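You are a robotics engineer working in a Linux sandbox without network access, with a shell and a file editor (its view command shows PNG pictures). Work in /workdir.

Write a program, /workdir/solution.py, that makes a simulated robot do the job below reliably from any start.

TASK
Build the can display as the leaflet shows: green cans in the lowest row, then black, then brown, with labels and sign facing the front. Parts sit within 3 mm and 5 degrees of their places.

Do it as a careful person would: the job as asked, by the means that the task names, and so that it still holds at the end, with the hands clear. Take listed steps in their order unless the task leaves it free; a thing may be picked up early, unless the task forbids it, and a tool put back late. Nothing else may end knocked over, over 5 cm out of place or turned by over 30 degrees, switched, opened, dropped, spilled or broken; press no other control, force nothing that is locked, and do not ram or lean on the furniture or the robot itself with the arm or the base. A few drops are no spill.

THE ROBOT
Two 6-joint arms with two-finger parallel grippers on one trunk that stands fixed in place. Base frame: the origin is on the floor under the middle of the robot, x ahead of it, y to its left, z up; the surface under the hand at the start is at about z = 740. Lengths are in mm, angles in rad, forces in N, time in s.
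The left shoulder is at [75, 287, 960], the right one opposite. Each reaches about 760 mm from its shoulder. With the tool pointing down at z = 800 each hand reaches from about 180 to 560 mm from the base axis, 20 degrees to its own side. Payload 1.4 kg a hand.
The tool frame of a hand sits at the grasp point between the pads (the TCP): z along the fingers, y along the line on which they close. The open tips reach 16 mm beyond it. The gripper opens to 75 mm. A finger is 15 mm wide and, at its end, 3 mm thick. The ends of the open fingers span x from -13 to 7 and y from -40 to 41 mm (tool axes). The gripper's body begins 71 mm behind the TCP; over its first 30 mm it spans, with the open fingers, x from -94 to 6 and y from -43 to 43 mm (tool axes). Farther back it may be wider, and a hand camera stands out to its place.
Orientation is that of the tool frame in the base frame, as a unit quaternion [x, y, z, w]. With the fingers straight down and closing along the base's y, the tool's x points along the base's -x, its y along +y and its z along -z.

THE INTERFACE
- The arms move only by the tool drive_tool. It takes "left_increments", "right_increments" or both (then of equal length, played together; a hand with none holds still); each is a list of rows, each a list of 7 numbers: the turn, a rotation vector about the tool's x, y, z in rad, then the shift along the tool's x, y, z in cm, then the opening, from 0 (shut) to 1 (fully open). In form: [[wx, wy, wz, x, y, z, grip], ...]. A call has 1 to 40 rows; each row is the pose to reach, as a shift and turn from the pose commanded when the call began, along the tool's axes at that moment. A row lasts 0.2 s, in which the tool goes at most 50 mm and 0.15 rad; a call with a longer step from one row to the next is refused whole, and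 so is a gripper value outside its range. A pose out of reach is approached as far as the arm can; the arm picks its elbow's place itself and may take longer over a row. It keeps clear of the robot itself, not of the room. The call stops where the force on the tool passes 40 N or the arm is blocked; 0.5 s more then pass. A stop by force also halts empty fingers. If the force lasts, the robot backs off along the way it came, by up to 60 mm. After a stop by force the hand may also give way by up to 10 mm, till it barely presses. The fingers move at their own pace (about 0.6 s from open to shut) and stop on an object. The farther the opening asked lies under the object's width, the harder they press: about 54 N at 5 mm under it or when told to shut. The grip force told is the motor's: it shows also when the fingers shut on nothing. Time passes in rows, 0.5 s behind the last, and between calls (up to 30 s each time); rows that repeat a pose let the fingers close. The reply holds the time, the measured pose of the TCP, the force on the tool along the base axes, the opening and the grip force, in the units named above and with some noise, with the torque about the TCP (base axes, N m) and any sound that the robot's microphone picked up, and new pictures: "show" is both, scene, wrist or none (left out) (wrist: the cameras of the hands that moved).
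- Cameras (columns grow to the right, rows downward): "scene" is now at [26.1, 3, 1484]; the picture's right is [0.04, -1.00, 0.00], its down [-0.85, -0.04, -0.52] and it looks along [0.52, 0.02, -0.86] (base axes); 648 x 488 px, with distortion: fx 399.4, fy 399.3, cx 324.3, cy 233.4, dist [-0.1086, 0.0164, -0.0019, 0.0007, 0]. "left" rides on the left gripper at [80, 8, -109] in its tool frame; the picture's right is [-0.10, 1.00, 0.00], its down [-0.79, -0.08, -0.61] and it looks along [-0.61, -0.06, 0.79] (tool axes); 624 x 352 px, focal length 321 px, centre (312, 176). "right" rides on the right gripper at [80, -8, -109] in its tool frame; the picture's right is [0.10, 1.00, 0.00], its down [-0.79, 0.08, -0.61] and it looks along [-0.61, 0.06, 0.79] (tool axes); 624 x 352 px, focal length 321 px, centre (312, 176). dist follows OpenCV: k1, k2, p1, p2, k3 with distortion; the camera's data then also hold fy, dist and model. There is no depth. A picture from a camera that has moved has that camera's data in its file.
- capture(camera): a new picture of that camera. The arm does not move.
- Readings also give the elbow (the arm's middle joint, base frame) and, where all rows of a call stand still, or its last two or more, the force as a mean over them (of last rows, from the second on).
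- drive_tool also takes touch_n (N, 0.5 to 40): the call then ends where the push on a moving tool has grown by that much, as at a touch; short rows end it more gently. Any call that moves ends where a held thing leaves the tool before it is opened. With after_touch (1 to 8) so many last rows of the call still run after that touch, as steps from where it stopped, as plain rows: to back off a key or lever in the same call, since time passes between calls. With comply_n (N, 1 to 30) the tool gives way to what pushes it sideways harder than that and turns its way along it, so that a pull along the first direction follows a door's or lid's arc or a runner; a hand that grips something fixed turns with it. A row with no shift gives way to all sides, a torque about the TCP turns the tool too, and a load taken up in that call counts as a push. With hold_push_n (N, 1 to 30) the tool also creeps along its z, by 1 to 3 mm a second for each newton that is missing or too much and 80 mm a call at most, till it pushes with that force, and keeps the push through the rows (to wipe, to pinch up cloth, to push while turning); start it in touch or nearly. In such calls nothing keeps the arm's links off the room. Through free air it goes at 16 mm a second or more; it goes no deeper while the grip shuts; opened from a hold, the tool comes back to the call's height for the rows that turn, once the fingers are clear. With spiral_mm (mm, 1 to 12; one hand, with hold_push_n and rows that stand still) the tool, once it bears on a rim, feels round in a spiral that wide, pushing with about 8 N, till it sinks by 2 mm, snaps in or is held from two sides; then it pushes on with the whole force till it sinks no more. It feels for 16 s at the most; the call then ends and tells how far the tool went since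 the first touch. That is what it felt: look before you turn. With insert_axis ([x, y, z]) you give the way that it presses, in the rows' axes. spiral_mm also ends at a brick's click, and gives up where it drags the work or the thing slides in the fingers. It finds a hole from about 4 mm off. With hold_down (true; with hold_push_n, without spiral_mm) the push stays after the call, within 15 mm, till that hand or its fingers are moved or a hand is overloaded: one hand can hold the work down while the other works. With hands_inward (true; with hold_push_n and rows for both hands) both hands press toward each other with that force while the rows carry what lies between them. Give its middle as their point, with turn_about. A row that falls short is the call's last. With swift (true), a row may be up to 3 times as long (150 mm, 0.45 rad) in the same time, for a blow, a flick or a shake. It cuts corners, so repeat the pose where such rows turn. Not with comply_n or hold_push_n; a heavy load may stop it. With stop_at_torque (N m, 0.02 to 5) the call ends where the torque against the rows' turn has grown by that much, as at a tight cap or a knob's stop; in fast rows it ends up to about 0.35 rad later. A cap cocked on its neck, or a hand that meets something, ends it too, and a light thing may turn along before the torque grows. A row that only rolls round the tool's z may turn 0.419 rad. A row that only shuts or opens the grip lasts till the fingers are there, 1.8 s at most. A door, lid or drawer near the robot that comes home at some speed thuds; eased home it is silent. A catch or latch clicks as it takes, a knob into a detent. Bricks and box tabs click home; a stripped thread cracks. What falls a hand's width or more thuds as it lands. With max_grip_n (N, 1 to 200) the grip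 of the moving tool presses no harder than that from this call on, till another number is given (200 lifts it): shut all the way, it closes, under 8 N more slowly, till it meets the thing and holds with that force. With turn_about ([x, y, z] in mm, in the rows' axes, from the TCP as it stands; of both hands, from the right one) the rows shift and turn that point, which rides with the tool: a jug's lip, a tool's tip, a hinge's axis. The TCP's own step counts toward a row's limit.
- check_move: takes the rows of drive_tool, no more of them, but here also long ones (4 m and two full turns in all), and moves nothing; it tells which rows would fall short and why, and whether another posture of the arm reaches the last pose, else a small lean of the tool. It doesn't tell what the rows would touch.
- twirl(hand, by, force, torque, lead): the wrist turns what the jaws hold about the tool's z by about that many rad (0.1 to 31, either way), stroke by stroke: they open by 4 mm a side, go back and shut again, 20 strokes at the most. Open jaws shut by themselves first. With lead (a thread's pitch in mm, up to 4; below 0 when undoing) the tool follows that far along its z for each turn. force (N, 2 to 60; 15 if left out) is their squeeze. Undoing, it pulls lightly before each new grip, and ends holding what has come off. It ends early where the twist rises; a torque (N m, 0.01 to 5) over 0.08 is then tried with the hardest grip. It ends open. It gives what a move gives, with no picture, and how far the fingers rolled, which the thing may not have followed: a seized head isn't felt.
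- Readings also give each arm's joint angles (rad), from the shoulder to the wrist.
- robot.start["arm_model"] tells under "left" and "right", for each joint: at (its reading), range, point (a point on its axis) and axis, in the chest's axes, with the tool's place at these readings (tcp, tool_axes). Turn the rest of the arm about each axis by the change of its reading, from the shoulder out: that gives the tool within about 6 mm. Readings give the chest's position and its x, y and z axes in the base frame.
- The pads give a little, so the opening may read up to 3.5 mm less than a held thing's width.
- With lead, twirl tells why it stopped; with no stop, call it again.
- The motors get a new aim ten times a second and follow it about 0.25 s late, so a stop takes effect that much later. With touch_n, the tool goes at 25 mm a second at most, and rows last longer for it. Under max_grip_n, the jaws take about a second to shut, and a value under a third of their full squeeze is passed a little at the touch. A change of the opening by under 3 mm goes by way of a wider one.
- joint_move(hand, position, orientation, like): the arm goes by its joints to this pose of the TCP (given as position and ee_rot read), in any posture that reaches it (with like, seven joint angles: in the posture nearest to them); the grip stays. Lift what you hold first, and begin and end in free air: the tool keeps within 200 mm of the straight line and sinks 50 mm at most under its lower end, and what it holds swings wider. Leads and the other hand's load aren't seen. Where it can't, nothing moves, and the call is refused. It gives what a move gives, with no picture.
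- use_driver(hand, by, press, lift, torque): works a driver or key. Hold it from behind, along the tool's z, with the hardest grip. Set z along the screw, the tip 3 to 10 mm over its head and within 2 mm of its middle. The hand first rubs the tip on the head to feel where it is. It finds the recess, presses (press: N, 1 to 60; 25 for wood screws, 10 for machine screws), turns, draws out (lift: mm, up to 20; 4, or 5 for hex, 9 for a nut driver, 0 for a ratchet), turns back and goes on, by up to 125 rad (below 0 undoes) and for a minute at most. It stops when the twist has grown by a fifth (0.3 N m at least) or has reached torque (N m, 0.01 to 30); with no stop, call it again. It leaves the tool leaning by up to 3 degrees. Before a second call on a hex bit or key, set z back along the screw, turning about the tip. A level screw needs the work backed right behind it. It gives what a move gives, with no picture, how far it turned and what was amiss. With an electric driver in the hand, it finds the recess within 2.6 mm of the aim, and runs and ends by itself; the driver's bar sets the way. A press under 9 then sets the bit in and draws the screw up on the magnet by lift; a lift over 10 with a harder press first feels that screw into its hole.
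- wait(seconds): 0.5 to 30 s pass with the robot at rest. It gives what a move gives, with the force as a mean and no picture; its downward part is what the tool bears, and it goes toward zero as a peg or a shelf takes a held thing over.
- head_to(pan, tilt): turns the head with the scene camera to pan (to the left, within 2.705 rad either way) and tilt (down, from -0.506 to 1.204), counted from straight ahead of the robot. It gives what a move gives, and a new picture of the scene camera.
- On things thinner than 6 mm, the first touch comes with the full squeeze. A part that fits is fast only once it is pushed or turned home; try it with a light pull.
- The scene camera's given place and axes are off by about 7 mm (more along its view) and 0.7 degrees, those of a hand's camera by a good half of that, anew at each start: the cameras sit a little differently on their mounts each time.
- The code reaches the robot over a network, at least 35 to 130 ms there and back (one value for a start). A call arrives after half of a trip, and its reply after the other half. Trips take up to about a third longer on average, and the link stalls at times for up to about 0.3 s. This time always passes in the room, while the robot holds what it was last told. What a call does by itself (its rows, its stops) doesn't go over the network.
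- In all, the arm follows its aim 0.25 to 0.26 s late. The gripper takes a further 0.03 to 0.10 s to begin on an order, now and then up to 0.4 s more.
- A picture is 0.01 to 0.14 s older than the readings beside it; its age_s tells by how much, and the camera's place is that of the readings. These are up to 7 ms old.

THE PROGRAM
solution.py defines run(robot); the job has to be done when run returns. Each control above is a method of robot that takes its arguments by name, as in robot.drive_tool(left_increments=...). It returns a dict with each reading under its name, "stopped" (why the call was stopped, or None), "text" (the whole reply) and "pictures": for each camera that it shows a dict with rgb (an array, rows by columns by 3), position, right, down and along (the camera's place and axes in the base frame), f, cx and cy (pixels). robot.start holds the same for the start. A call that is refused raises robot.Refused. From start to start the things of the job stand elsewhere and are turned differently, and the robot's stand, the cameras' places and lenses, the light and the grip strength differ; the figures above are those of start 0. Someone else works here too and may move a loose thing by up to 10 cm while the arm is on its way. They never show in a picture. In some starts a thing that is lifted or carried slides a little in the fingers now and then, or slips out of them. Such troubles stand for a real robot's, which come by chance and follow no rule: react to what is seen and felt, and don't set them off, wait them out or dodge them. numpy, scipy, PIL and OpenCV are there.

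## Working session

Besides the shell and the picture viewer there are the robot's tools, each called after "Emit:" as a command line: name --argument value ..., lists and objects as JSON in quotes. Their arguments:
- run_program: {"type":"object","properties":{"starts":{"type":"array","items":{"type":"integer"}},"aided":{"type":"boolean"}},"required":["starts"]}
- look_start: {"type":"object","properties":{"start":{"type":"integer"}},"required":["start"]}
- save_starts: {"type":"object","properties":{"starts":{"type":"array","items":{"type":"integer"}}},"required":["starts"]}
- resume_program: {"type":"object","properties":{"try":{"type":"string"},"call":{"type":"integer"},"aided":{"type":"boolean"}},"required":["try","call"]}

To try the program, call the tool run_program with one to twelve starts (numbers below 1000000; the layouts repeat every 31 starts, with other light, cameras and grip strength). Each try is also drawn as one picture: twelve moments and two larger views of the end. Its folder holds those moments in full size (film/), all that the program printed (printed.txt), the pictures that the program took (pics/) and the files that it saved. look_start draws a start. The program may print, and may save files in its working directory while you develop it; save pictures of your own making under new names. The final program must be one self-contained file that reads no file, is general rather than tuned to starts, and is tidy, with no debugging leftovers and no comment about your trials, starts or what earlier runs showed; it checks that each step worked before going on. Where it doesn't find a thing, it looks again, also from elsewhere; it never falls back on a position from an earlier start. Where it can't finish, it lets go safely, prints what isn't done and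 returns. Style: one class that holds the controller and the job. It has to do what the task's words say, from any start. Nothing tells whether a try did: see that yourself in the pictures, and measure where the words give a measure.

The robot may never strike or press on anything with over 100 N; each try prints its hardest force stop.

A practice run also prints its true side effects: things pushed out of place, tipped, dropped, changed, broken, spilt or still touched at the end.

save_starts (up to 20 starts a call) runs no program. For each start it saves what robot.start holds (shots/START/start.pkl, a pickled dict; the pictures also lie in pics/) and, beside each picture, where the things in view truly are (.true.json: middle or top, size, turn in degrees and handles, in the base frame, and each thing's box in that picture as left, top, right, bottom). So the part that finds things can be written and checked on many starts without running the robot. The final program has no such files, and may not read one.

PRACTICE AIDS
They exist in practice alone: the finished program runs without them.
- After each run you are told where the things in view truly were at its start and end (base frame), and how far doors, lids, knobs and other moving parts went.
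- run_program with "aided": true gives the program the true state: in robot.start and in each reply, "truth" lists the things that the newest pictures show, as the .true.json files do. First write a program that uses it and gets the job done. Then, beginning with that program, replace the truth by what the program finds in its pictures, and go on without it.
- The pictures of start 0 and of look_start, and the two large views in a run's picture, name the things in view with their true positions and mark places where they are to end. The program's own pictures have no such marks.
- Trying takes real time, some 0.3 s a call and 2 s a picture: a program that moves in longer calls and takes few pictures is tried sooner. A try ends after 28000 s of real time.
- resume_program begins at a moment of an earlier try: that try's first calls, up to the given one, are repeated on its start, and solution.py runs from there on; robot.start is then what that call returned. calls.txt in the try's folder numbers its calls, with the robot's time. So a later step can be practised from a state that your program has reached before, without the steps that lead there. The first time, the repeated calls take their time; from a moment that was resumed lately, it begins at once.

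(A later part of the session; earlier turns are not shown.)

```bash
cd /workdir && cat src/f_move.py src/g_plan.py
```

```text
    # ---- moving an arm

    def joints_for(self, hand, tools):
        """The true joint angles for these poses of the tool, and how far (rad) they keep from the limits."""
        errors = self.errors(hand)
        joints, elbow = solve_arm(hand.arm, inverse(self.root(hand)) @ tools @ inverse(nudge(errors[SLACK])))
        return joints, np.minimum(self.leeway(hand, joints), elbow - LEAST_BEND)

    def leeway(self, hand, joints):
        read = joints - (error_terms(hand.arm, joints, 0.0) * self.errors(hand)[ERRORS]).sum(axis=-2)
        return np.minimum(read - hand.arm.limits[:, 0], hand.arm.limits[:, 1] - read).min(axis=-1) - 0.05

    def load_lag(self, hand, joints, wrench=None):
        """How far the joints give way under what the hand holds, or under a force and moment on it."""
        frames = link_frames(hand.arm, joints)
        if wrench is not None:
            turning = (joint_axes(hand.arm, frames)[0] * wrench[..., None, 3:]).sum(axis=-1)
            return (torques(hand.arm, frames, 6, NONE, wrench[..., None, :3]) + turning) / STIFFNESS
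        if hand.held is None:
            return np.zeros_like(joints)
        shape = hand.held.shape
        return torques(hand.arm, frames, 6, apply(hand.held.pose, shape.middle), -9.81 * shape.kg * EZ) / STIFFNESS

    def aims_for(self, hand, path, wrench=None):
        """The commands under which the joints truly take this path, against friction and load."""
        last, ways = self.true_joints(hand), []
        for joints in path:
            moves = np.abs(joints - last) > 0.002
            hand.way, last = np.where(moves, joints > last, hand.way), np.where(moves, joints, last)
            ways.append(hand.way)
        lag, read = hand.lags[np.array(ways), range(6)] + self.load_lag(hand, path, wrench), path
        for _ in range(2):
            read = path - (error_terms(hand.arm, read, lag) * self.errors(hand)[ERRORS]).sum(axis=-2)
        return read - lag

    def drive(self, hand, aims, grips=None):
        """Plays joint commands as rows of drive_tool."""
        def tool_at(joints):
            return shift(*hand.arm.root) @ link_frames(hand.arm, joints)[6]

        rows, last, grip = [], hand.aim, hand.grip
        for aim, next_grip in zip(aims, grips or [hand.grip] * len(aims)):
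            aim = np.clip(aim, hand.arm.limits[:, 0] + 0.005, hand.arm.limits[:, 1] - 0.005)
            step = offset(tool_at(last), tool_at(aim))
            count = int(max(norm(step[:3]) / 47, norm(step[3:]) / 0.142)) + 1
            rows += [(last + (aim - last) * (i + 1) / count, grip if i + 1 < count else next_grip) for i in range(count)]
            last, grip = aim, next_grip
        for first in range(0, len(rows), 40):
            chunk, increments = rows[first:first + 40], []
            for aim, grip in chunk:
                step = offset(hand.command, tool_at(aim))
                increments.append([float(value) for value in (*step[3:], *step[:3] / 10, grip / FULL_OPENING)])
            reply = self.robot.drive_tool(**{hand.name + '_increments': increments})
            hand.aim, hand.grip = chunk[-1]
            hand.command = tool_at(hand.aim)
            self.take_readings(reply)
            if reply.get('stopped'):
                raise RuntimeError(f"the {hand.name} arm stopped: {reply['stopped']}")

    def follow(self, hand, path, free=True):
        """Takes the joints along a path. In free air, the lag at its end tells their friction."""
        self.drive(hand, self.aims_for(hand, np.array(path)))
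        if free:
            now, usual = (hand.way, range(6)), FRICTION_LAG[hand.way, range(6)]
            lag = hand.joints - hand.aim - self.load_lag(hand, hand.joints)
            hand.lags[now] += 0.7 * (np.clip(lag, usual - 0.025, usual + 0.025) - hand.lags[now])

    def glide(self, hand, tools, step=8.0, free=True):
        """Takes the tool straight from pose to pose, so many mm in a row."""
        way = [self.where(hand)]
        for tool in tools:
            way += between(way[-1], tool, step, step / 130)
        joints, leeway = self.joints_for(hand, np.array(way[1:]))
        if leeway.min() < -0.06:
            raise RuntimeError(f'the {hand.name} arm cannot reach that far')
        self.follow(hand, joints, free)

    def settle(self, hand, tool, within):
        """Corrects the tool's pose till it is within so many mm, on a lever of 100 mm for turns."""
        for _ in range(4):
            miss = offset(self.where(hand), tool)
            if max(norm(miss[:3]), 100 * norm(miss[3:])) < within:
                break
            self.glide(hand, [tool])

    def set_grip(self, hand, opening):
        """Moves the fingers, after taking the strain out of the joints."""
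        if abs(opening - hand.grip) > 0.5:
            self.drive(hand, [hand.joints] * 3, [hand.grip, opening, opening])

    # ---- finding a way

    def obstacles(self, *without):
        """All solids but the table, the parts in a hand and those named."""
        skip = {part.number for part in (*without, *(hand.held for hand in self.hands)) if part is not None}
        return self.in_room(self.room.solids + self.room.rest) + solids_of(TRUNK, shift()) + self.solids(
            [part for part in self.parts if part.number not in skip and not part.lost])

    def clearance(self, hand, joints, solids):
        """How far the arm and what it holds keep from the table, the solids and the other arm."""
        frames = self.links(hand, joints)
        centres, radii = arm_balls(frames, hand.opening)
        if hand.held is not None:
            hull = apply(hand.held.pose, hand.held.shape.hull)
            centres = np.concatenate([centres, apply(frames[:, 6], hull)], axis=1)
            radii = np.concatenate([radii, np.zeros(len(hull))])
        gaps = np.minimum(distances(centres, solids), centres[..., Z] - TABLE)
        other = self.other(hand)
        middles, sizes = self.balls(other)
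        middles, sizes = middles[FINGERS - 1::2], sizes[FINGERS - 1::2] + 25
        gaps = np.minimum(gaps, (norm(centres[:, :, None] - middles) - sizes).min(axis=2))
        return (gaps - radii).min(axis=1)

    def other(self, hand):
        return self.left if hand is self.right else self.right

    def route(self, hand, goal, solids):
        """A chain of postures to the goal: short, well clear of everything, and low under a load."""
        wanted = 24 + min(self.unsureness(hand), 20)
        ends = np.array([self.true_joints(hand), goal])
        tools = self.links(hand, np.linspace(*ends, 4))[:, 6]
        lifts = [shift(-back, 0, up) @ tools for up in (15, 40, 80, 130, 200) for back in (0, up / 2, up)]
        lifted, leeway = self.joints_for(hand, np.vstack(lifts))
        shares = self.random.uniform(-0.1, 1.1, (40, 1))
        strays = ends[0] + shares * (ends[1] - ends[0]) + self.random.normal((0, -0.15, 0, 0, 0, 0), 0.25, (40, 6))
        nodes = np.vstack([lifted[leeway > 0], strays[self.leeway(hand, strays) > 0]])
        nodes = np.vstack([ends, nodes[self.clearance(hand, nodes, solids) > 8]])
        marks, end_gaps = self.marks(hand, nodes), self.clearance(hand, ends, solids)
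        lengths = norm(marks[:, None] - marks).max(axis=2) + 100 * np.abs(nodes[:, None] - nodes).max(axis=2)
        high = 1 + np.maximum(marks[:, 0, Z] - TABLE - 100, 0) / (1000 if hand.held is None else 400)
        plain = lengths * (high[:, None] + high) / 2 + 40
        costs, tried = 1.5 * plain, np.zeros(plain.shape, bool)

        def cheapest(table):
            before, chain = dijkstra(table, indices=0, return_predecessors=True)[1], [1]
            while chain[0] > 0:
                chain.insert(0, before[chain[0]])
            return chain if chain[0] == 0 else []

        for _ in range(600):
            chain = cheapest(costs)
            untried = [(a, b) for a, b in zip(chain, chain[1:]) if not tried[a, b]]
            for a, b in untried:
                joints = np.linspace(nodes[a], nodes[b], int(lengths[a, b] / 16) + 3)
                gaps = self.clearance(hand, joints, solids)
                away = norm(self.marks(hand, joints)[:, None] - marks[:2]).max(axis=2)
                short = np.minimum((end_gaps + away / 4).min(axis=1), wanted) - gaps
                passable = (gaps > np.minimum((end_gaps - 2 + away / 30).min(axis=1), 6)).all()
                costs[a, b] = costs[b, a] = passable * plain[a, b] * (1 + np.mean(np.maximum(short, 0) ** 2) / 20)
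                tried[a, b] = tried[b, a] = True
                if not passable:
                    break
            if not untried:
                break
        chain = cheapest(costs * tried)
        if not chain:
            raise RuntimeError(f'no clear way for the {hand.name} arm')
        return nodes[chain]

    def unsureness(self, hand):
        return np.sqrt(np.trace(self.doubt(self.room, hand)[:3, :3]))

    def marks(self, hand, joints):
        """Three points that ride with the tool, to measure how far apart postures are."""
        return apply(self.links(hand, joints)[:, 6], [(0, 0, 0), (90, 0, -110), (0, 90, 0)])

    def travel(self, hand, tool):
        """Takes the tool to a pose by a clear way, gently at each corner and where the way is tight."""
        solids, path = self.obstacles(), []
        chain = self.route(hand, self.joints_for(hand, tool)[0], solids)
        for a, b in zip(chain, chain[1:]):
            joints = np.linspace(a, b, 25)
            tools = self.links(hand, joints)[:, 6]
            steps = np.array([offset(*pair) for pair in zip(tools, tools[1:])])
            steps = np.maximum(norm(steps[:, :3]), 300 * norm(steps[:, 3:])) + 1e-6
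            ramp = np.minimum(np.cumsum(steps), np.cumsum(steps[::-1])[::-1])
            pace = np.clip(self.clearance(hand, joints[1:], solids), 12, 36 if hand.held is None else 30)
            rows = np.append(0, np.cumsum(steps / np.minimum(pace, 6 + 3 * np.sqrt(ramp))))
            shares = np.interp(np.linspace(0, rows[-1], int(rows[-1]) + 2)[1:], rows, np.linspace(0, 1, 25))
            path += [a + (b - a) * share for share in shares]
        self.follow(hand, path)

    def park(self, hand):
        """Brings a hand out of the head's sight and the other arm's way."""
        tool = shift(240, 360 * hand.side, 1080) @ spin(Z, 0.3 * hand.side) @ spin(Y, -0.6) @ DOWN
        if norm(self.where(hand)[:3, 3] - tool[:3, 3]) > 60:
            self.travel(hand, tool)

    def peek(self, hand, points, normal=None, count=1):
        """Looks at some points through a hand's camera, from where it sees the most of them."""
        middle = points.mean(axis=0)
        heading = np.arctan2(*(middle - hand.arm.root)[1::-1])
        sight = hand.mount[:3, :3] @ unit((0, -0.2, 1))
        tools = np.array([shift(*middle) @ spin(Z, heading + turn * RAD) @ spin(Y, -tilt * RAD) @ DOWN
                          @ shift(*-hand.mount[:3, 3] - far * sight)
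                          for turn in range(-100, 101, 20) for tilt in range(-30, 50, 15) for far in (260, 330, 400)])
        joints, leeway = self.joints_for(hand, tools)
        solids = self.obstacles()
        usable = (leeway > 0.05) & (self.clearance(hand, joints, solids) > 30 + min(self.unsureness(hand), 25))
        tools, joints = tools[usable], joints[usable]
        merits, (centres, radii) = np.zeros(len(tools)), self.balls(self.other(hand))
        for i, camera in enumerate(tools @ hand.mount):
            eye = camera[:3, 3]
            shown = in_picture(hand.field, apply(inverse(camera), points))
            shown &= ~behind_solids(eye, points, solids, -1) & ~behind_balls(eye, points, centres, radii)
            facing = 1.0 if normal is None else np.maximum(unit(eye - points) @ normal - 0.2, 0)
            merits[i] = np.mean(shown * facing / np.sqrt(norm(eye - points)))
        merits *= self.random.uniform(0.85, 1, len(tools)) / (1 + 0.15 * joints[:, 5] ** 2)
        view = None
        for _ in range(count if merits.any() else 0):
            away = norm(self.marks(hand, joints) - self.marks(hand, hand.joints[None])).max(axis=1)
            best = tools[np.argmax(merits / (1 + away / 1500))]
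            self.travel(hand, best)
            view = self.look(hand)
            merits *= np.minimum(norm(tools[:, :3, :3] - best[:3, :3]).max(axis=1), 0.5)
        return view

    # ---- planning: grasps, free spots and the base's way

    def loose(self, *kinds):
        return [part for part in self.of_kind(*kinds) if part.place is None and not part.lost]

    def grasp_costs(self, hand, part, t, among=None, solids=None, placing=False):
        """What each grasp of a part costs with the part at t; infinite if the hand cannot take it."""
        grasps = GRASPS[part.shape.kind]
        costs = np.full(len(grasps.costs), np.inf)
        chosen = np.arange(len(costs)) if among is None else np.flatnonzero(np.isfinite(among))
        tools = t @ grasps.tools[chosen]
        lifted = t @ (over_place(part.shape.kind) if placing else shift(z=LIFT)) @ grasps.tools[chosen]
        joints, leeway = self.joints_for(hand, np.array([tools, backed(tools, HOVER / 2), backed(tools), lifted]))
        leeway = leeway.min(axis=0)
        chosen, joints, leeway = chosen[leeway > 0.02], joints[:, leeway > 0.02], leeway[leeway > 0.02]
        if len(chosen):
            openings = np.minimum(grasps.openings, grasps.widths + 12) if placing else grasps.openings
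            centres, radii = arm_balls(self.links(hand, joints[:3]), openings[chosen])
            gaps = distances(centres, self.obstacles(part) if solids is None else solids)
            body = centres[..., FINGERS:, :]
            own = np.minimum(distances(body, solids_of(part.shape.boxes, t, part.shape.round)), body[..., Z] - TABLE)
            gaps[..., FINGERS:] = np.minimum(gaps[..., FINGERS:], own) - 3
            gaps = (gaps - radii).min(axis=(0, 2))
            strain = 0.12 / (leeway + 0.04) + 8 / np.maximum(gaps, 1) + 0.5 * np.abs(joints[0, :, 4] - np.pi / 2) ** 2
            costs[chosen] = np.where(gaps > 1.5, grasps.costs[chosen] + strain, np.inf)
        return costs

    def plan(self, part, goals, for_good):
        """The cheapest way to take a part straight to one of the goals: (cost, hand, grasp, goal)."""
        best = (np.inf, None, None, None)
        for hand in self.hands:
            here = self.grasp_costs(hand, part, self.where(part))
            if for_good:
                here[GRASPS[part.shape.kind].costs >= WEB_COST] = np.inf
            for goal in goals:
                total = here + self.grasp_costs(hand, part, goal, here, placing=True)
                if total.min() < best[0]:
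                    best = (total.min(), hand, total.argmin(), goal)
        return best

    def free_spots(self, part, zone):
        """Poses where a part would stand clear of the others and of a zone. A panel stays in its groove."""
        here, step, count = self.where(part), 2.5, 30000
        if part.shape.pale:
            return np.array([self.where(self.room) @ part.home @ shift(x) for x in range(-60, 61, 10)])
        grid = np.stack(np.meshgrid(np.arange(150, 850, step), np.arange(-600, 700, step), TABLE + 10, indexing='ij'), axis=-1)[:, :, 0]
        local = apply(inverse(self.where(self.room)), grid)
        others = self.solids([other for other in self.known(*STOCK) if other is not part and other is not self.base])
        space = np.min([distances(grid, others + self.in_room(self.room.rest)) - (26 if part.shape.round else 18),
                        distances(grid, zone) - 3, distances(grid, self.in_room(self.room.solids)) - 4,
                        local[..., X] - self.room.front - 8], axis=0)
        spots = spin(Z, self.random.uniform(-np.pi, np.pi, count))
        spots[:, :3, 3] = self.random.uniform((240, -480, TABLE), (680, 560, TABLE), (count, 3))
        near = self.random.normal(0, (60, 40, 0.3), (count * 2 // 3, 3)) * self.random.uniform(0.2, 1.5, (count * 2 // 3, 1))
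        spots[:len(near), :2, 3] = here[:2, 3] + near[:, :2]
        if not part.shape.round:
            spots[:len(near), :2, :2] = spin(Z, yaw_of(here) + near[:, 2])[:, :2, :2]
        for point in part.shape.hull:
            cells = np.round((apply(spots, [point])[:, 0, :2] - grid[0, 0, :2]) / step).astype(int)
            spots = spots[space[tuple(np.clip(cells, 0, np.array(space.shape) - 1).T)] > 0]
        return spots

    def find_spot(self, part, zone, goals=None):
        """A free spot that a part can be taken to, and from which it can go on to a goal if any are given."""
        grasps, start = GRASPS[part.shape.kind], self.where(part)
        here = [self.grasp_costs(hand, part, start) for hand in self.hands]
        there = [np.min([self.grasp_costs(hand, part, goal, placing=True) for goal in goals], axis=0) if goals
                 else np.zeros_like(grasps.costs) for hand in self.hands]
        there = np.where(grasps.costs < WEB_COST, there, np.inf)
        if np.isinf(here).all() or np.isinf(there).all():
            return np.inf, None
        spots = self.free_spots(part, zone)
        moved = norm(spots[:, :3, 3] - start[:3, 3]) + (0 if part.shape.round else 60) * norm(spots[:, :3, X] - start[:3, X])
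        reach = np.min([norm(spots[:, :2, 3] - hand.arm.root[:2]) for hand in self.hands], axis=0)
        effort = (moved + 3 * np.maximum(reach - 450, 0)) / 100
        order = np.argsort(effort + self.random.exponential(0.3, len(spots)))
        solids, found = self.obstacles(part), []
        for i in np.concatenate([order[:20], order[20:400:10], order[400::max(len(order) // 40, 1)]]):
            costs = [self.grasp_costs(hand, part, spots[i], np.minimum(a, b), solids) for hand, a, b in zip(self.hands, here, there)]
            total = np.min(np.add(here, costs)) + np.min(there + costs) + effort[i]
            if np.isfinite(total):
                found.append((total, spots[i]))
            if len(found) == 8:
                break
        return min(found, key=lambda entry: entry[0], default=(np.inf, None))

    def in_zone(self, zone):
        return [part for part in self.loose('long row', 'short row', 'can')
                if distances(apply(self.where(part), part.shape.hull), zone).min() < 0]

    def plan_clearing(self, zone):
        """The moves, as (part, spot), that empty a zone, or None."""
        waiting, moves = self.in_zone(zone), []
        real = [(part, part.pose) for part in waiting]
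        while waiting:
            found = ((part, self.find_spot(part, zone)[1]) for part in waiting)
            part, spot = next(((part, spot) for part, spot in found if spot is not None), (None, None))
            if part is None:
                break
            part.pose = spot
            waiting.remove(part)
            moves.append((part, spot))
        for part, t in real:
            part.pose = t
        return None if waiting else moves

    def zone_for(self, part):
        """The room that a hand needs to take a part that others hem in."""
        solids, best = self.obstacles(*self.loose('long row', 'short row', 'can')), (np.inf, None)
        for hand in self.hands:
            costs = self.grasp_costs(hand, part, self.where(part), solids=solids)
            for grasp in np.argsort(costs)[:min(30, np.isfinite(costs).sum())]:
                tool = self.where(part) @ GRASPS[part.shape.kind].tools[grasp]
                zone = solids_of([((-45, -48, -70), (10, 48, TIP)), ((55, -30, -150), (118, 30, -88))], tool)
                best = min(best, (costs[grasp] + 5 * len(self.in_zone(zone)), zone), key=lambda entry: entry[0])
        return best[1]

    def base_ways(self, margin):
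        """Ways, as lists of poses, on which the base can slide to its place and face the robot."""
        base = self.base
        fixed = self.obstacles(base, *self.of_kind('long row', 'short row'))
        start = self.where(base)
        (x0, y0), yaw = start[:2, 3], yaw_of(start)

        def gap(poses):
            return distances(apply(np.array(poses), base.shape.hull), fixed).min()

        def rightmost(x, yaws, least):
            return next((y for y in np.arange(BASE_SPOT[Y], 330, 3.0) if gap([flat(x, y, a) for a in yaws]) > least), None)

        near = max(BASE_SPOT[X], apply(self.where(self.room), (self.room.front, 100, TABLE))[X] + 122)
        end, turn = rightmost(near, [FACING], 16), wrap(FACING - yaw)
        ways = []
        for turn in [turn] + [turn - np.sign(turn) * 2 * np.pi] * int(abs(turn) > 2.7):
            for x in near + np.array([0, 40, 80, 120]):
                y = rightmost(x, yaw + turn * np.linspace(0, 1, 25), margin)
                for first in ([], [(x0, y, yaw)], [(x, y0, yaw)]) if None not in (y, end) else ():
                    stops = np.array([(x0, y0, yaw), *first, (x, y, yaw), (x, y, yaw + turn), (near, end, yaw + turn)])
                    way = [flat(*stop) for a, b in zip(stops, stops[1:])
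                           for stop in np.linspace(a, b, int(norm((b - a) * (1, 1, 170)) / 12 + 1.8))[1:]]
                    if way and gap(way) > min(gap([start]) - 2, margin - 3, 12):
                        ways.append(way)
                        break
        return ways, None if end is None else flat(near, end, FACING)

    def plan_stroke(self, way):
        """The hand and grasp that take the base farthest along a way, and how many poses that is."""
        base = self.base
        solids, best = self.obstacles(base), (-np.inf, None, None, 0)
        for hand in self.hands:
            alive = worst = self.grasp_costs(hand, base, self.where(base), solids=solids)
            last = None
            for count, t in enumerate(way, 1):
                rolls = self.joints_for(hand, t @ GRASPS['base'].tools)[0][:, 5]
                alive = self.grasp_costs(hand, base, t, alive, solids)
                alive[(np.abs(rolls) > 1.85) | (np.abs(rolls - (rolls if last is None else last)) > 1)] = np.inf
                worst, last = np.maximum(worst, alive), rolls
                if np.isinf(worst).all():
                    break
                merit = count - 2 * worst.min() + 8 * (count == len(way))
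                best = max(best, (merit, hand, worst.argmin(), count), key=lambda entry: entry[0])
        return best[1:]
```

```bash
cd /workdir && cat src/h_job.py src/z_run.py; cat dev/harness.py dev/mk.sh
```

```text
    # ---- finding the parts

    def survey(self):
        """Finds the room and all parts, and which way they face. This also calibrates both arms."""
        for hand in self.hands:
            self.park(hand)
        for pan, tilt in ((0.0, 1.02), (-0.35, 1.0), (0.35, 1.0), (0.0, 1.02)):
            self.turn_head(pan, tilt)
            view = self.look(self.head)
            self.discover(view)
            if pan == 0 and len(self.of_kind('base', 'side')) == 3:
                break
        else:
            raise RuntimeError('the base and its two sides were not found')
        self.map_room(view)
        self.base, = self.of_kind('base')
        self.look(self.head)
        for hand, kinds in ((self.right, ('base',)), (self.right, ('side', 'sign')), (self.right, ('can',)),
                            (self.left, ('long row', 'short row')), (self.left, ('base',))):
            for _ in range(5):
                self.forget_strays()
                found = self.known(*kinds)
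                points = self.points_of(found) if found else np.array([(450.0, 330 * hand.side, TABLE)])
                wanting = sum(STOCK[kind] for kind in kinds) - len(found)
                self.park(self.other(hand))
                view = self.peek(hand, points + self.random.normal(0, 90 * bool(wanting), 3) * (1, 1, 0), count=1 if wanting else 2)
                if not wanting:
                    break
                self.discover(view or self.look(self.head))
        for part in self.of_kind('base', 'sign'):
            self.find_front(part)

    def forget_strays(self):
        """Takes cans and shelves for lost once they have twice not been where they should."""
        for part in self.loose('can', 'long row', 'short row'):
            part.lost = part.misses >= 2

    def turn_head(self, pan, tilt):
        self.take_readings(self.robot.head_to(pan=pan, tilt=tilt))
        self.loosen(self.head, spread(1.0, 0.2))

    def map_room(self, view):
        """Notes the table's edges, the wall, the leaflet, the other goods and the panels' rest."""
        room, camera = self.room, self.where(view)
        room.parent, room.pose = Record(parent=None, pose=view.pose, slot=view.slot), inverse(camera)
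        room.front, room.left, leaflet = find_room(view, camera)
        goods = min([self.where(can)[Y, 3] for can in self.of_kind('can')], default=-470.0)
        room.solids = solids_of([((-400, room.left + 10, 0), (1200, 1200, 2000)),
                                 ((150, -1000, 0), (900, goods - 46, TABLE + 28)),
                                 ((150, -1000, 0), (900, goods - 85, TABLE + 110))], shift())
        if leaflet is not None:
            room.solids += solids_of([((0, -LEAFLET_HALF, 0), (160, LEAFLET_HALF, LEAFLET_HEIGHT))], leaflet)
        panels = self.of_kind('side', 'sign')
        middle = min((self.where(side) for side in self.of_kind('side')), key=lambda t: t[Y, 3])
        room.rest = solids_of([((-90, -60, 0), (90, 60, 20))], flat(*middle[:2, 3], yaw_of(middle)))
        for panel in panels:
            panel.home = self.where(panel)
            self.loosen(panel, spread((15, 1, 0), (0, 0, 0.5)))

    def points_of(self, parts):
        return np.vstack([apply(self.where(part), part.shape.hull[::3]) for part in parts])

    def find_front(self, part):
        """Looks at a part from one side and the other till its print has told which way it faces."""
        for attempt in range(6):
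            if part.front > SURE_OF_FRONT:
                return
            t = self.where(part) @ spin(Z, np.pi * (attempt % 2))
            hand = self.hands[(attempt // 2 + int(t[Y, 3] - 200 * t[Y, Y] < 0)) % 2]
            self.park(self.other(hand))
            if part.shape.round:
                self.peek(hand, self.points_of([part]), unit(self.where(part)[:3, 3] - hand.arm.root) * (-1, -1, 0))
            else:
                self.peek(hand, apply(t, part.shape.marks), -t[:3, Y])

    def refind(self, view, part, reach):
        """Looks for a part that is not where it was, within so many mm. Tells whether it was found."""
        near = self.where(part)[:2, 3]
        floor = REST_FLOOR if part.shape.pale else TABLE
        for fit in self.search(view, part.shape, floor, np.maximum(near - reach, (150, -650)), np.minimum(near + reach, (820, 650)), 1, part):
            if fit.share > 0.58:
                if part.shape.round or part.shape.symmetric:
                    period = 1e-6 if part.shape.round else np.pi
                    gap = yaw_of(self.where(part)) - yaw_of(fit.place)
                    turn = spin(Z, gap - wrap(gap, period))
                    fit.place, part.label, part.front = fit.place @ turn, 0 * part.label, 0.3 * part.front * part.shape.symmetric
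                self.put(part, None, fit.place, self.standing_doubt(part.shape, 5, 3))
                part.lost = False
                fit = self.fit_part(view, part)
                if fit and fit.good:
                    self.take_fit(view, part, fit)
                    self.read_print(view, part)
                return True
        return False

    def check_room(self):
        """Looks from the head for loose parts that someone has moved."""
        view = self.look(self.head)
        for number in view.missed:
            if self.parts[number].parent is None:
                self.refind(view, self.parts[number], 130)
        return view

    def locate(self, part):
        """Makes sure where a part is, looking from one place after another and ever farther round."""
        for attempt in range(6):
            if attempt % 3:
                hand = min(self.hands, key=lambda hand: abs(hand.arm.root[Y] - self.where(part)[Y, 3]))
                view = self.peek(hand, self.points_of([part]))
            else:
                for hand in self.hands:
                    self.park(hand)
                view = self.look(self.head)
            if view and (part.number in view.seen or self.refind(view, part, 130 if attempt < 3 else 700)):
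                return
        part.lost = True
        raise RuntimeError(f'a {part.shape.kind} is not to be found')

    # ---- handling one part

    def reach_for(self, hand, part, grasp):
        """Brings the open fingers round a part, guided by the hand's camera, and shuts them on it."""
        grasps, planned = GRASPS[part.shape.kind], self.where(part)
        tool = grasps.tools[grasp]
        self.park(self.other(hand))
        self.set_grip(hand, grasps.openings[grasp])
        self.travel(hand, backed(planned @ tool))
        for far in (HOVER, 24.0) if part.shape.kind == 'base' else (HOVER, HOVER):
            view = self.look(hand)
            if part.number not in view.seen and not self.refind(view, part, 130):
                self.locate(part)
                raise RuntimeError(f'a {part.shape.kind} was not where it had been')
            moved = offset(planned @ tool, self.where(part) @ tool)
            if norm(moved[:3]) > 30 or norm(moved[3:]) > 12 * RAD:
                raise RuntimeError(f'a {part.shape.kind} was not as it had been')
            above = backed(self.where(part) @ tool, far)
            if part.shape.kind != 'base' and norm(offset(self.where(hand), above)[:3]) < 5:
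                break
            self.glide(hand, [above])
            self.settle(hand, above, 1.5)
        tool = self.where(part) @ tool
        self.glide(hand, [backed(tool, 18)], 12)
        self.glide(hand, [tool], 6, free=False)
        self.drive(hand, [hand.aim] * 3, [0.0] * 3)
        hand.width = hand.opening
        if not -5 < hand.opening - grasps.widths[grasp] < 3.5:
            self.set_grip(hand, grasps.openings[grasp])
            self.glide(hand, [backed(self.where(hand))], 12)
            self.loosen(part, self.standing_doubt(part.shape, 5, 4))
            raise RuntimeError(f'the fingers shut to {hand.width:.0f} mm, not on the {part.shape.kind}')

    def pick(self, hand, part, grasp, lift=LIFT):
        self.reach_for(hand, part, grasp)
        tool, meant = self.relation(part, hand)[0], GRASPS[part.shape.kind].tools[grasp]
        across = unit(tool[:3, Y] * (1, 1, 0)) if part.shape.round else meant[:3, Y]
        centring = (meant - tool)[:3, 3] @ across * EY, np.cross(tool[:3, Y], across) @ tool[:3, :3]
        self.put(part, hand, inverse(tool @ nudge(np.concatenate(centring))), spread(0.6, 0.7))
        hand.held, part.label = part, 0.3 * part.label
        self.glide(hand, [shift(z=lift) @ self.where(hand)])
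        self.watch(hand)

    def watch(self, hand, *cameras):
        """Checks that a part is still in the fingers and sees how it sits there."""
        part = hand.held
        if hand.opening < hand.width - 3:
            self.attach(part, None)
            hand.held, part.lost = None, True
            raise RuntimeError(f'a {part.shape.kind} slipped out of the fingers')
        for mm, degrees in ((1.5, 2.0), (7.0, 10.0)):
            slip = adjoint(inverse(part.pose)) * spread((mm, 0.1, mm), (degrees / 10, degrees, degrees / 10))
            self.covariance[np.ix_(part.slot, part.slot)] += slip @ slip.T
            if [camera for camera in (hand, *cameras) if part.number in self.look(camera).seen]:
                break

    def let_go(self, hand):
        """Opens the fingers, draws the hand back and sees how the part stands."""
        part = hand.held
        self.attach(part, None)
        hand.held = None
        self.set_grip(hand, min(hand.width + (13 if part.shape.round else 22), FULL_OPENING))
        self.glide(hand, [backed(self.where(hand))], 12)
        self.loosen(part, spread(2.0, 2.0))
        return self.look(hand)

    def set_down(self, hand, spot):
        part = hand.held
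        self.travel(hand, shift(z=LIFT) @ spot @ inverse(part.pose))
        self.watch(hand)
        self.glide(hand, [shift(z=z) @ spot @ inverse(part.pose) for z in (6, -2)], 5, free=False)
        self.let_go(hand)
        if not part.shape.pale:
            self.lay_flat(part, 0.3)

    def shunt(self, part, spot):
        """Takes a part to another spot on the table."""
        cost, hand, grasp, _ = self.plan(part, [spot], for_good=False)
        if np.isinf(cost):
            raise RuntimeError(f'a {part.shape.kind} cannot be moved aside')
        self.pick(hand, part, grasp, 2.0 if part.shape.pale else LIFT)
        if part.shape.pale:
            self.glide(hand, [shift(z=z) @ spot @ inverse(part.pose) for z in (2, -1)], free=False)
            self.let_go(hand)
        else:
            self.set_down(hand, spot)

    def miss(self, part, place):
        """How far a part is off its place: the worst of its corners in mm, and its turn in degrees."""
        t = inverse(place.pose) @ self.relation(self.base, part)[0]
        if place.kind.endswith('row') and t[X, X] < 0:
            t = t @ spin(Z, np.pi)
        turn = norm(offset(shift(), t)[3:]) / RAD
        if part.shape.round:
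            t = t @ spin(Z, -yaw_of(t))
        return norm(apply(t, part.shape.hull) - part.shape.hull).max(), turn

    def insert(self, hand, place, flip):
        """Works the held part into its place, and tries again while it does not go home."""
        part = hand.held

        def tools(poses):
            return [self.where(self.base) @ place.pose @ t @ flip @ inverse(part.pose) for t in poses]

        for attempt in range(5):
            way = way_in(place.kind, 3.0 + attempt % 2)
            way[:-1] = [shift(*self.random.normal(0, 0.5 * attempt, 2)) @ t for t in way[:-1]]
            if attempt == 0:
                self.travel(hand, *tools([over_place(place.kind)]))
                self.watch(hand, self.head)
            self.glide(hand, tools(way[:1]), 6)
            self.watch(hand)
            self.settle(hand, *tools(way[:1]), 1.0)
            self.glide(hand, tools(way[1:]), 2.5, free=False)
            self.loosen(self.base, spread((0.3, 0.3, 0), (0, 0, 0.1)))
            self.watch(hand, self.head)
            if self.miss(part, place)[0] < 3.5:
                return
            self.glide(hand, [shift(z=way[0][Z, 3] + 8) @ self.where(hand)], 5)
            self.watch(hand, self.head)
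        raise RuntimeError(f'the {place.name} did not go in')

    # ---- the job

    def drag(self, hand, grasp, way):
        """Slides the pinched base along a way, watching how it turns in the fingers.

        The soft arm is asked for the table's friction and for what it falls behind on top.
        """
        base = self.base
        pinch, poses = self.relation(base, hand)[0], np.array([self.where(base), *way])
        steps = np.array([(*(b - a)[:2, 3], wrap(yaw_of(b) - yaw_of(a)) * BASE_GYRATION) for a, b in zip(poses, poses[1:])])
        poses, rub = poses[1:], -BASE_DRAG * unit(steps)
        forces = rub * (1, 1, 0)
        moments = rub * EZ * BASE_GYRATION + np.cross((poses - poses @ pinch)[:, :3, 3], forces) * EZ
        slip, behind = shift(), np.zeros(6)
        self.attach(base, hand)
        try:
            for first in [*range(0, len(way), 3), len(way) - 1]:
                rows = slice(first, first + 3)
                path = self.joints_for(hand, poses[rows] @ slip @ pinch)[0]
                self.drive(hand, self.aims_for(hand, path, np.c_[forces, moments][rows]) + behind)
                behind = np.clip(behind + 0.5 * (path[-1] - self.true_joints(hand)), -0.2, 0.2)
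                play = adjoint(shift(*pinch[:3, 3])) * spread((0.5, 2, 1), (1, 1, 3))
                self.covariance[np.ix_(base.slot, base.slot)] += play @ play.T
                seen = base.number in self.look(hand).seen
                self.lay_flat(base, 0.7)
                t = self.relation(base, hand)[0] @ inverse(pinch)
                slip = flat(*t[:2, 3], yaw_of(t), 0)
                astray = norm(self.where(base)[:3, 3] - poses[rows][-1, :3, 3])
                if not seen or astray > 25 or abs(yaw_of(slip)) > 16 * RAD or hand.opening < hand.width - 3:
                    break
        finally:
            self.attach(base, None)
            self.set_grip(hand, GRASPS['base'].openings[grasp])
            self.glide(hand, [shift(z=HOVER) @ self.where(hand)], 12)
            t = self.where(base)
            self.put(base, None, flat(*t[:2, 3], yaw_of(t)), self.standing_doubt(base.shape, 6, 2.5))
        self.look(hand)

    def lay_flat(self, part, within):
        t = self.where(part)
        self.pin(None, part, flat(*t[:2, 3], yaw_of(t)), spread((FREE, FREE, within), (within, within, FREE)))

    def set_base(self):
        """One step towards a base that stands near and faces the robot. Tells whether it does."""
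        if self.base.number not in self.check_room().seen:
            self.locate(self.base)
        options = []
        for margin, penalty in ((24, 0), (14, 0.8), (7, 3), (2, 6)):
            ways, end = self.base_ways(margin)
            if end is None:
                raise RuntimeError('there is no room for the base')
            miss = offset(end, self.where(self.base))
            if norm(miss[:3]) < 25 and abs(miss[5]) < 3.5 * RAD:
                return True
            for way in ways:
                grown = self.base.shape.boxes + np.outer((-1, 1), (0.7 * margin,) * 3)
                zone = [solid for t in way[::-1] for solid in solids_of(grown, t)]
                options.append((len(self.in_zone(zone)) + len(way) / 25 + penalty, way, zone))
        for _, way, zone in sorted(options, key=lambda option: option[0]):
            moves = self.plan_clearing(zone + self.solids([self.base]))
            if moves is None:
                continue
            for part, spot in moves:
                self.shunt(part, spot)
            hand, grasp, count = self.plan_stroke(way)
            if count:
                self.reach_for(hand, self.base, grasp)
                self.drag(hand, grasp, way[:count])
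                return False
        raise RuntimeError('the base cannot be turned')

    def fill(self, place):
        """One step towards a filled place. Tells whether it is filled."""
        self.check_room()
        for part in self.of_kind(place.kind):
            if part.lost:
                self.locate(part)
        parts = [part for part in self.loose(place.kind) if place.colour is None or self.colour_of(part) == place.colour]
        if not parts:
            raise RuntimeError(f'no part is left for the {place.name}')
        goal = self.where(self.base) @ place.pose
        goals = [goal, goal @ spin(Z, np.pi)] if place.kind.endswith('row') else [goal]
        parts.sort(key=lambda part: norm(self.where(part)[:3, 3] - goal[:3, 3]))
        if place.kind == 'side' or self.miss(parts[0], place)[0] < 35:
            parts = parts[:1]
        for part in parts if place.colour else ():
            self.find_front(part)
        plans = [(*self.plan(part, goals, for_good=True), part) for part in parts]
        cost, hand, grasp, end, part = min(plans, key=lambda plan: plan[0])
        if cost > GOOD_PLAN:
            spots = [(*self.find_spot(other, self.display_zone(), goals), other) for other in parts]
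            detour, spot, other = min(spots, key=lambda entry: entry[0])
            if detour < 2 * cost - GOOD_PLAN:
                self.shunt(other, spot)
                return False
        if np.isinf(cost):
            self.make_way(parts)
            return False
        self.pick(hand, part, grasp)
        self.insert(hand, place, inverse(goal) @ end)
        return self.accept(part, place, hand, self.let_go(hand))

    def display_zone(self):
        return solids_of([((-160, -200, 0), (160, 140, 200))], self.where(self.base))

    def make_way(self, parts):
        """Moves aside what keeps the hand from one of these parts."""
        for part in parts:
            zone = self.zone_for(part)
            for other in self.in_zone(zone) if zone else ():
                spot = None if other is part else self.find_spot(other, zone + self.display_zone())[1]
                if spot is not None:
                    return self.shunt(other, spot)
        raise RuntimeError(f'no {parts[0].shape.kind} is within reach')

    def accept(self, part, place, hand, view):
        """Takes a part to be in its place if the cameras show that it is."""
        for attempt in range(3):
            off, turn = self.miss(part, place)
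            if view and part.number in view.seen and off < 2.8 and turn < 4:
                if place.colour and self.colour_of(part) != place.colour:
                    return False
                place.part, part.place = part, place
                self.attach(part, self.base)
                quarter = round(yaw_of(inverse(place.pose) @ part.pose) / np.pi) * np.pi
                play = spread((0.6, 0.6, 0.4), (0.4, 0.4, FREE if part.shape.round else 0.3))
                self.pin(self.base, part, place.pose @ spin(Z, quarter), play)
                return True
            self.loosen(part, spread(1.5, 2.0) * (1 + attempt))
            view = self.peek(hand, self.points_of([part])) if attempt < 2 else None
        return False

    def free_hands(self):
        """Sets down what a hand still holds, where it can be taken again."""
        for hand in self.hands:
            part = hand.held
            if part is None:
                continue
            if part.shape.pale:
                spots = [self.where(self.room) @ part.home]
            else:
                spots = self.free_spots(part, self.display_zone())
                spots = spots[self.joints_for(hand, spots @ inverse(part.pose))[1] > 0.1]
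                spots = spots[self.clearance(hand, self.joints_for(hand, shift(z=LIFT) @ spots[:300] @ inverse(part.pose))[0],
                                             self.obstacles()).argsort()[::-1][:1]]
            self.set_down(hand, spots[0])

    def persist(self, step, *arguments):
        """Repeats a step of the job till it tells that it is done."""
        for _ in range(ATTEMPTS):
            try:
                self.free_hands()
                if step(*arguments):
                    return
            except RuntimeError as setback:
                print('Setback:', setback)
        raise RuntimeError('too many attempts')

    def build(self):
        self.survey()
        self.persist(self.set_base)
        for place in self.places:
            self.persist(self.fill, place)
        for hand in self.hands:
            self.park(hand)


def run(robot):
    DisplayBuilder(robot).build()


# ======== dev harness
import zlib, pickle, time, traceback, os
np.set_printoptions(precision=1,suppress=True,linewidth=200)
NAMES={'display base':'base','stepped side':'side','three-well shelf':'long row','two-well shelf':'short row','header sign':'sign'}
class Proxy:
    def __init__(s,r,n=0): s.r=r; s.start=r.start; s.Refused=r.Refused; s.n=n; s.t=0; s.truth={}; s.last=None
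    def __getattr__(s,k):
        f=getattr(s.r,k)
        def g(**a):
            r=f(**a); s.n+=1; s.t=r.get('t',s.t); s.last=r
            if r.get('truth'): s.truth=r['truth']
            return r
        return g
def tparts(T):
    return [(NAMES.get(t['name'],'can'),t) for t in T if t['name'] in NAMES or 'slim' in t['name']]
def nm(p): return '%s%d'%(p.shape.kind[:4],p.number)
class Dev(DisplayBuilder):
    lv=0; fits=[]
    def say(s,*a): print('[%d %.0fs]'%(s.robot.n,s.robot.t),*a,file=s.logf,flush=True)
    def snap(s):
        d={k:v for k,v in vars(s).items() if k not in('robot','logf','fits')}; pickle.dump(d,open('snap_%d.pkl'%s.robot.n,'wb'))
    def fit_part(s,v,p,*a):
        f=super().fit_part(v,p,*a)
        if f: s.fits.append((p,f))
        return f
    def look(s,c):
        s.fits=[]; d=pickle.dumps({k:v for k,v in vars(s).items() if k not in('robot','logf','fits')}); v=super().look(c)
        p=dict(s.robot.last['pictures'][c.name]); p['rgb']=cv2.imencode('.png',p['rgb'])[1]; pickle.dump((zlib.compress(d,1),c.name,p,s.robot.truth),open('look_%d.pkl'%s.robot.n,'wb'))
        L={p.number:(p,f) for p,f in s.fits}
        held=[h.held for h in s.hands if h.held is not None]
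        s.say('  look',c.name,len(v.seen),'seen;',*['%s%s%.2f/%.2f/%.0f'%(nm(p),':' if f.good else '*',f.share,f.lead,f.surprise) for p,f in L.values() if not f.good or p in held])
        vars(v).pop('solids',None); im=np.clip(v.image*np.where(v.mask,1,.6)[...,None],0,255).astype(np.uint8)[:,:,::-1]; k=1.5
        im=cv2.resize(im,None,fx=k,fy=k,interpolation=cv2.INTER_CUBIC); C=s.where(v)
        for p in s.parts:
            if p.lost: continue
            t=s.where(p); e=s.visible_edges(v,C,p.shape,t,p); col=(0,255,0) if p.number in v.seen else (0,0,255) if p.number in v.missed else (255,0,255)
            for u in project(v,apply(inverse(C)@t,e[:,0])): cv2.circle(im,tuple(np.round(((u+.5)*k-.5)*16).astype(int)),11,col,-1,cv2.LINE_AA,4)
        im=im[::-1,::-1].copy() if v.parent is not None else im; cv2.putText(im,str(s.robot.n),(5,25),0,.8,(0,255,255),2)
        cv2.imwrite('v%04d.jpg'%s.robot.n,im,[1,88]); return v
    def truth_of(s,p):
        c=[t for k,t in tparts(s.robot.truth) if k==p.shape.kind]
        if not c: return None
        w=apply(s.where(p),p.shape.boxes.reshape(-1,3)); w=(w.min(0)+w.max(0))/2; t=min(c,key=lambda t:norm(w-t['centre']))
        return t if norm(w-t['centre'])<60 else None
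    def tell(s,p):
        t=s.truth_of(p); w=s.where(p)
        return '%s est %s yaw %.1f tilt %.1f'%(nm(p),w[:3,3],yaw_of(w)/RAD,tilt_of(w)/RAD)+('' if t is None else ' TRUE %s %s %s z%s'%(t['centre'],t['yaw'],t['tilt'],t['foot_top_z']))
    def persist(s,step,*a):
        s.snap(); s.say('STEP',a[0].name if a else step.__name__); super().persist(step,*a)
    def free_hands(s):
        s.snap(); super().free_hands()
    def reach_for(s,h,p,g):
        G=GRASPS[p.shape.kind]; s.say(' reach',h.name,s.tell(p),'grasp',g,G.tools[g][:3,3],'tilt %.0f'%(180-tilt_of(G.tools[g])/RAD))
        super().reach_for(h,p,g); v=offset(G.tools[g],s.relation(p,h)[0]); s.say('  shut %.1f off'%h.opening,v[:3],v[3:]/RAD)
    def settle(s,h,t,w):
        n=s.robot.n; a=offset(s.where(h),t); super().settle(h,t,w); v=offset(s.where(h),t); s.say('  settle',s.robot.n-n,'%.1f'%norm(a[:3]),v[:3],v[3:]/RAD)
    def miss(s,p,pl):
        m=super().miss(p,pl)
        if m[0]<35:
            t=inverse(pl.pose)@s.relation(s.base,p)[0]; v=offset(shift(),t@spin(Z,np.pi*(t[0,0]<0))); s.say('  miss %s %.1f %.1f'%(nm(p),*m),v[:3],v[3:]/RAD,s.tell(p).partition('TRUE')[2])
        return m
    def let_go(s,h):
        p=h.held; v=super().let_go(h); s.say(' let go',s.tell(p)); return v
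    def lay_flat(s,p,w):
        super().lay_flat(p,w)
        if s.dr: s.say('     ',s.tell(p))
    def shunt(s,p,spot): s.say(' shunt',nm(p),spot[:2,3],'%.0f'%(yaw_of(spot)/RAD)); super().shunt(p,spot)
    def insert(s,h,pl,f): s.snap(); s.say(' insert',pl.name); super().insert(h,pl,f)
    def drag(s,h,g,way):
        s.snap(); s.say(' drag',len(way),way[-1][:2,3],'%.0f'%(yaw_of(way[-1])/RAD)); s.dr=(s.relation(s.base,h)[0],way); super().drag(h,g,way); s.dr=None; s.say(' dragged',s.tell(s.base))
    dr=None
    def drive(s,h,aims,grips=None):
        super().drive(h,aims,grips)
        if s.dr and grips is None:
            t=s.where(h)@inverse(s.dr[0]); fr=link_frames(h.arm,h.joints); ax,pv=joint_axes(h.arm,fr); J=np.c_[np.cross(ax,fr[6,:3,3]-pv),ax]
            w=np.linalg.solve(J,(h.joints-h.aim-h.lags[h.way,range(6)])*STIFFNESS)
            s.say('   at',t[:3,3],'yaw %.1f tilt %.1f open %.1f'%(yaw_of(t)/RAD,tilt_of(t)/RAD,h.opening),'F',w[:3],'M',w[3:].round(-1))
    def survey(s):
        super().survey(); s.say('surveyed',len(s.parts),'room %.0f %.0f'%(s.room.front,s.room.left),*['%s:%.2f'%(nm(p),p.front) for p in s.parts if p.front],*[s.colour_of(p) for p in s.of_kind('can')])
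_print=print
def start_dev(robot,snap=None):
    global print
    if snap:
        b=Dev.__new__(Dev); vars(b).update(pickle.load(open('/workdir/runs/%s/snap_%d.pkl'%snap,'rb'))); b.robot=Proxy(robot,snap[1])
        for p in b.parts: p.shape=SHAPES[p.shape.kind]
        for old,new in zip(b.places,make_places()): old.pose=new.pose
    else: b=Dev(Proxy(robot))
    b.logf=open('log.txt','w')
    def print(*a,**k):
        if not k: b.say('PRINT',*a); _print('[%d]'%b.robot.n,*a)
        else: _print(*a,**k)
    return b
def run(robot):
    b=start_dev(robot,globals().get('SNAP'))
    try: main(b)
    except Exception: b.say(traceback.format_exc()); _print(traceback.format_exc()[-600:])
    b.snap(); _print('calls',b.robot.n,'t',b.robot.t,'placed',sum(p.part is not None for p in b.places))
#!/bin/bash
# usage: mk.sh 'python code defining main(b) [and SNAP]'
cd /workdir; { cat src/*.py dev/harness.py; echo "$1"; } > solution.py; python3 -m py_compile solution.py
```

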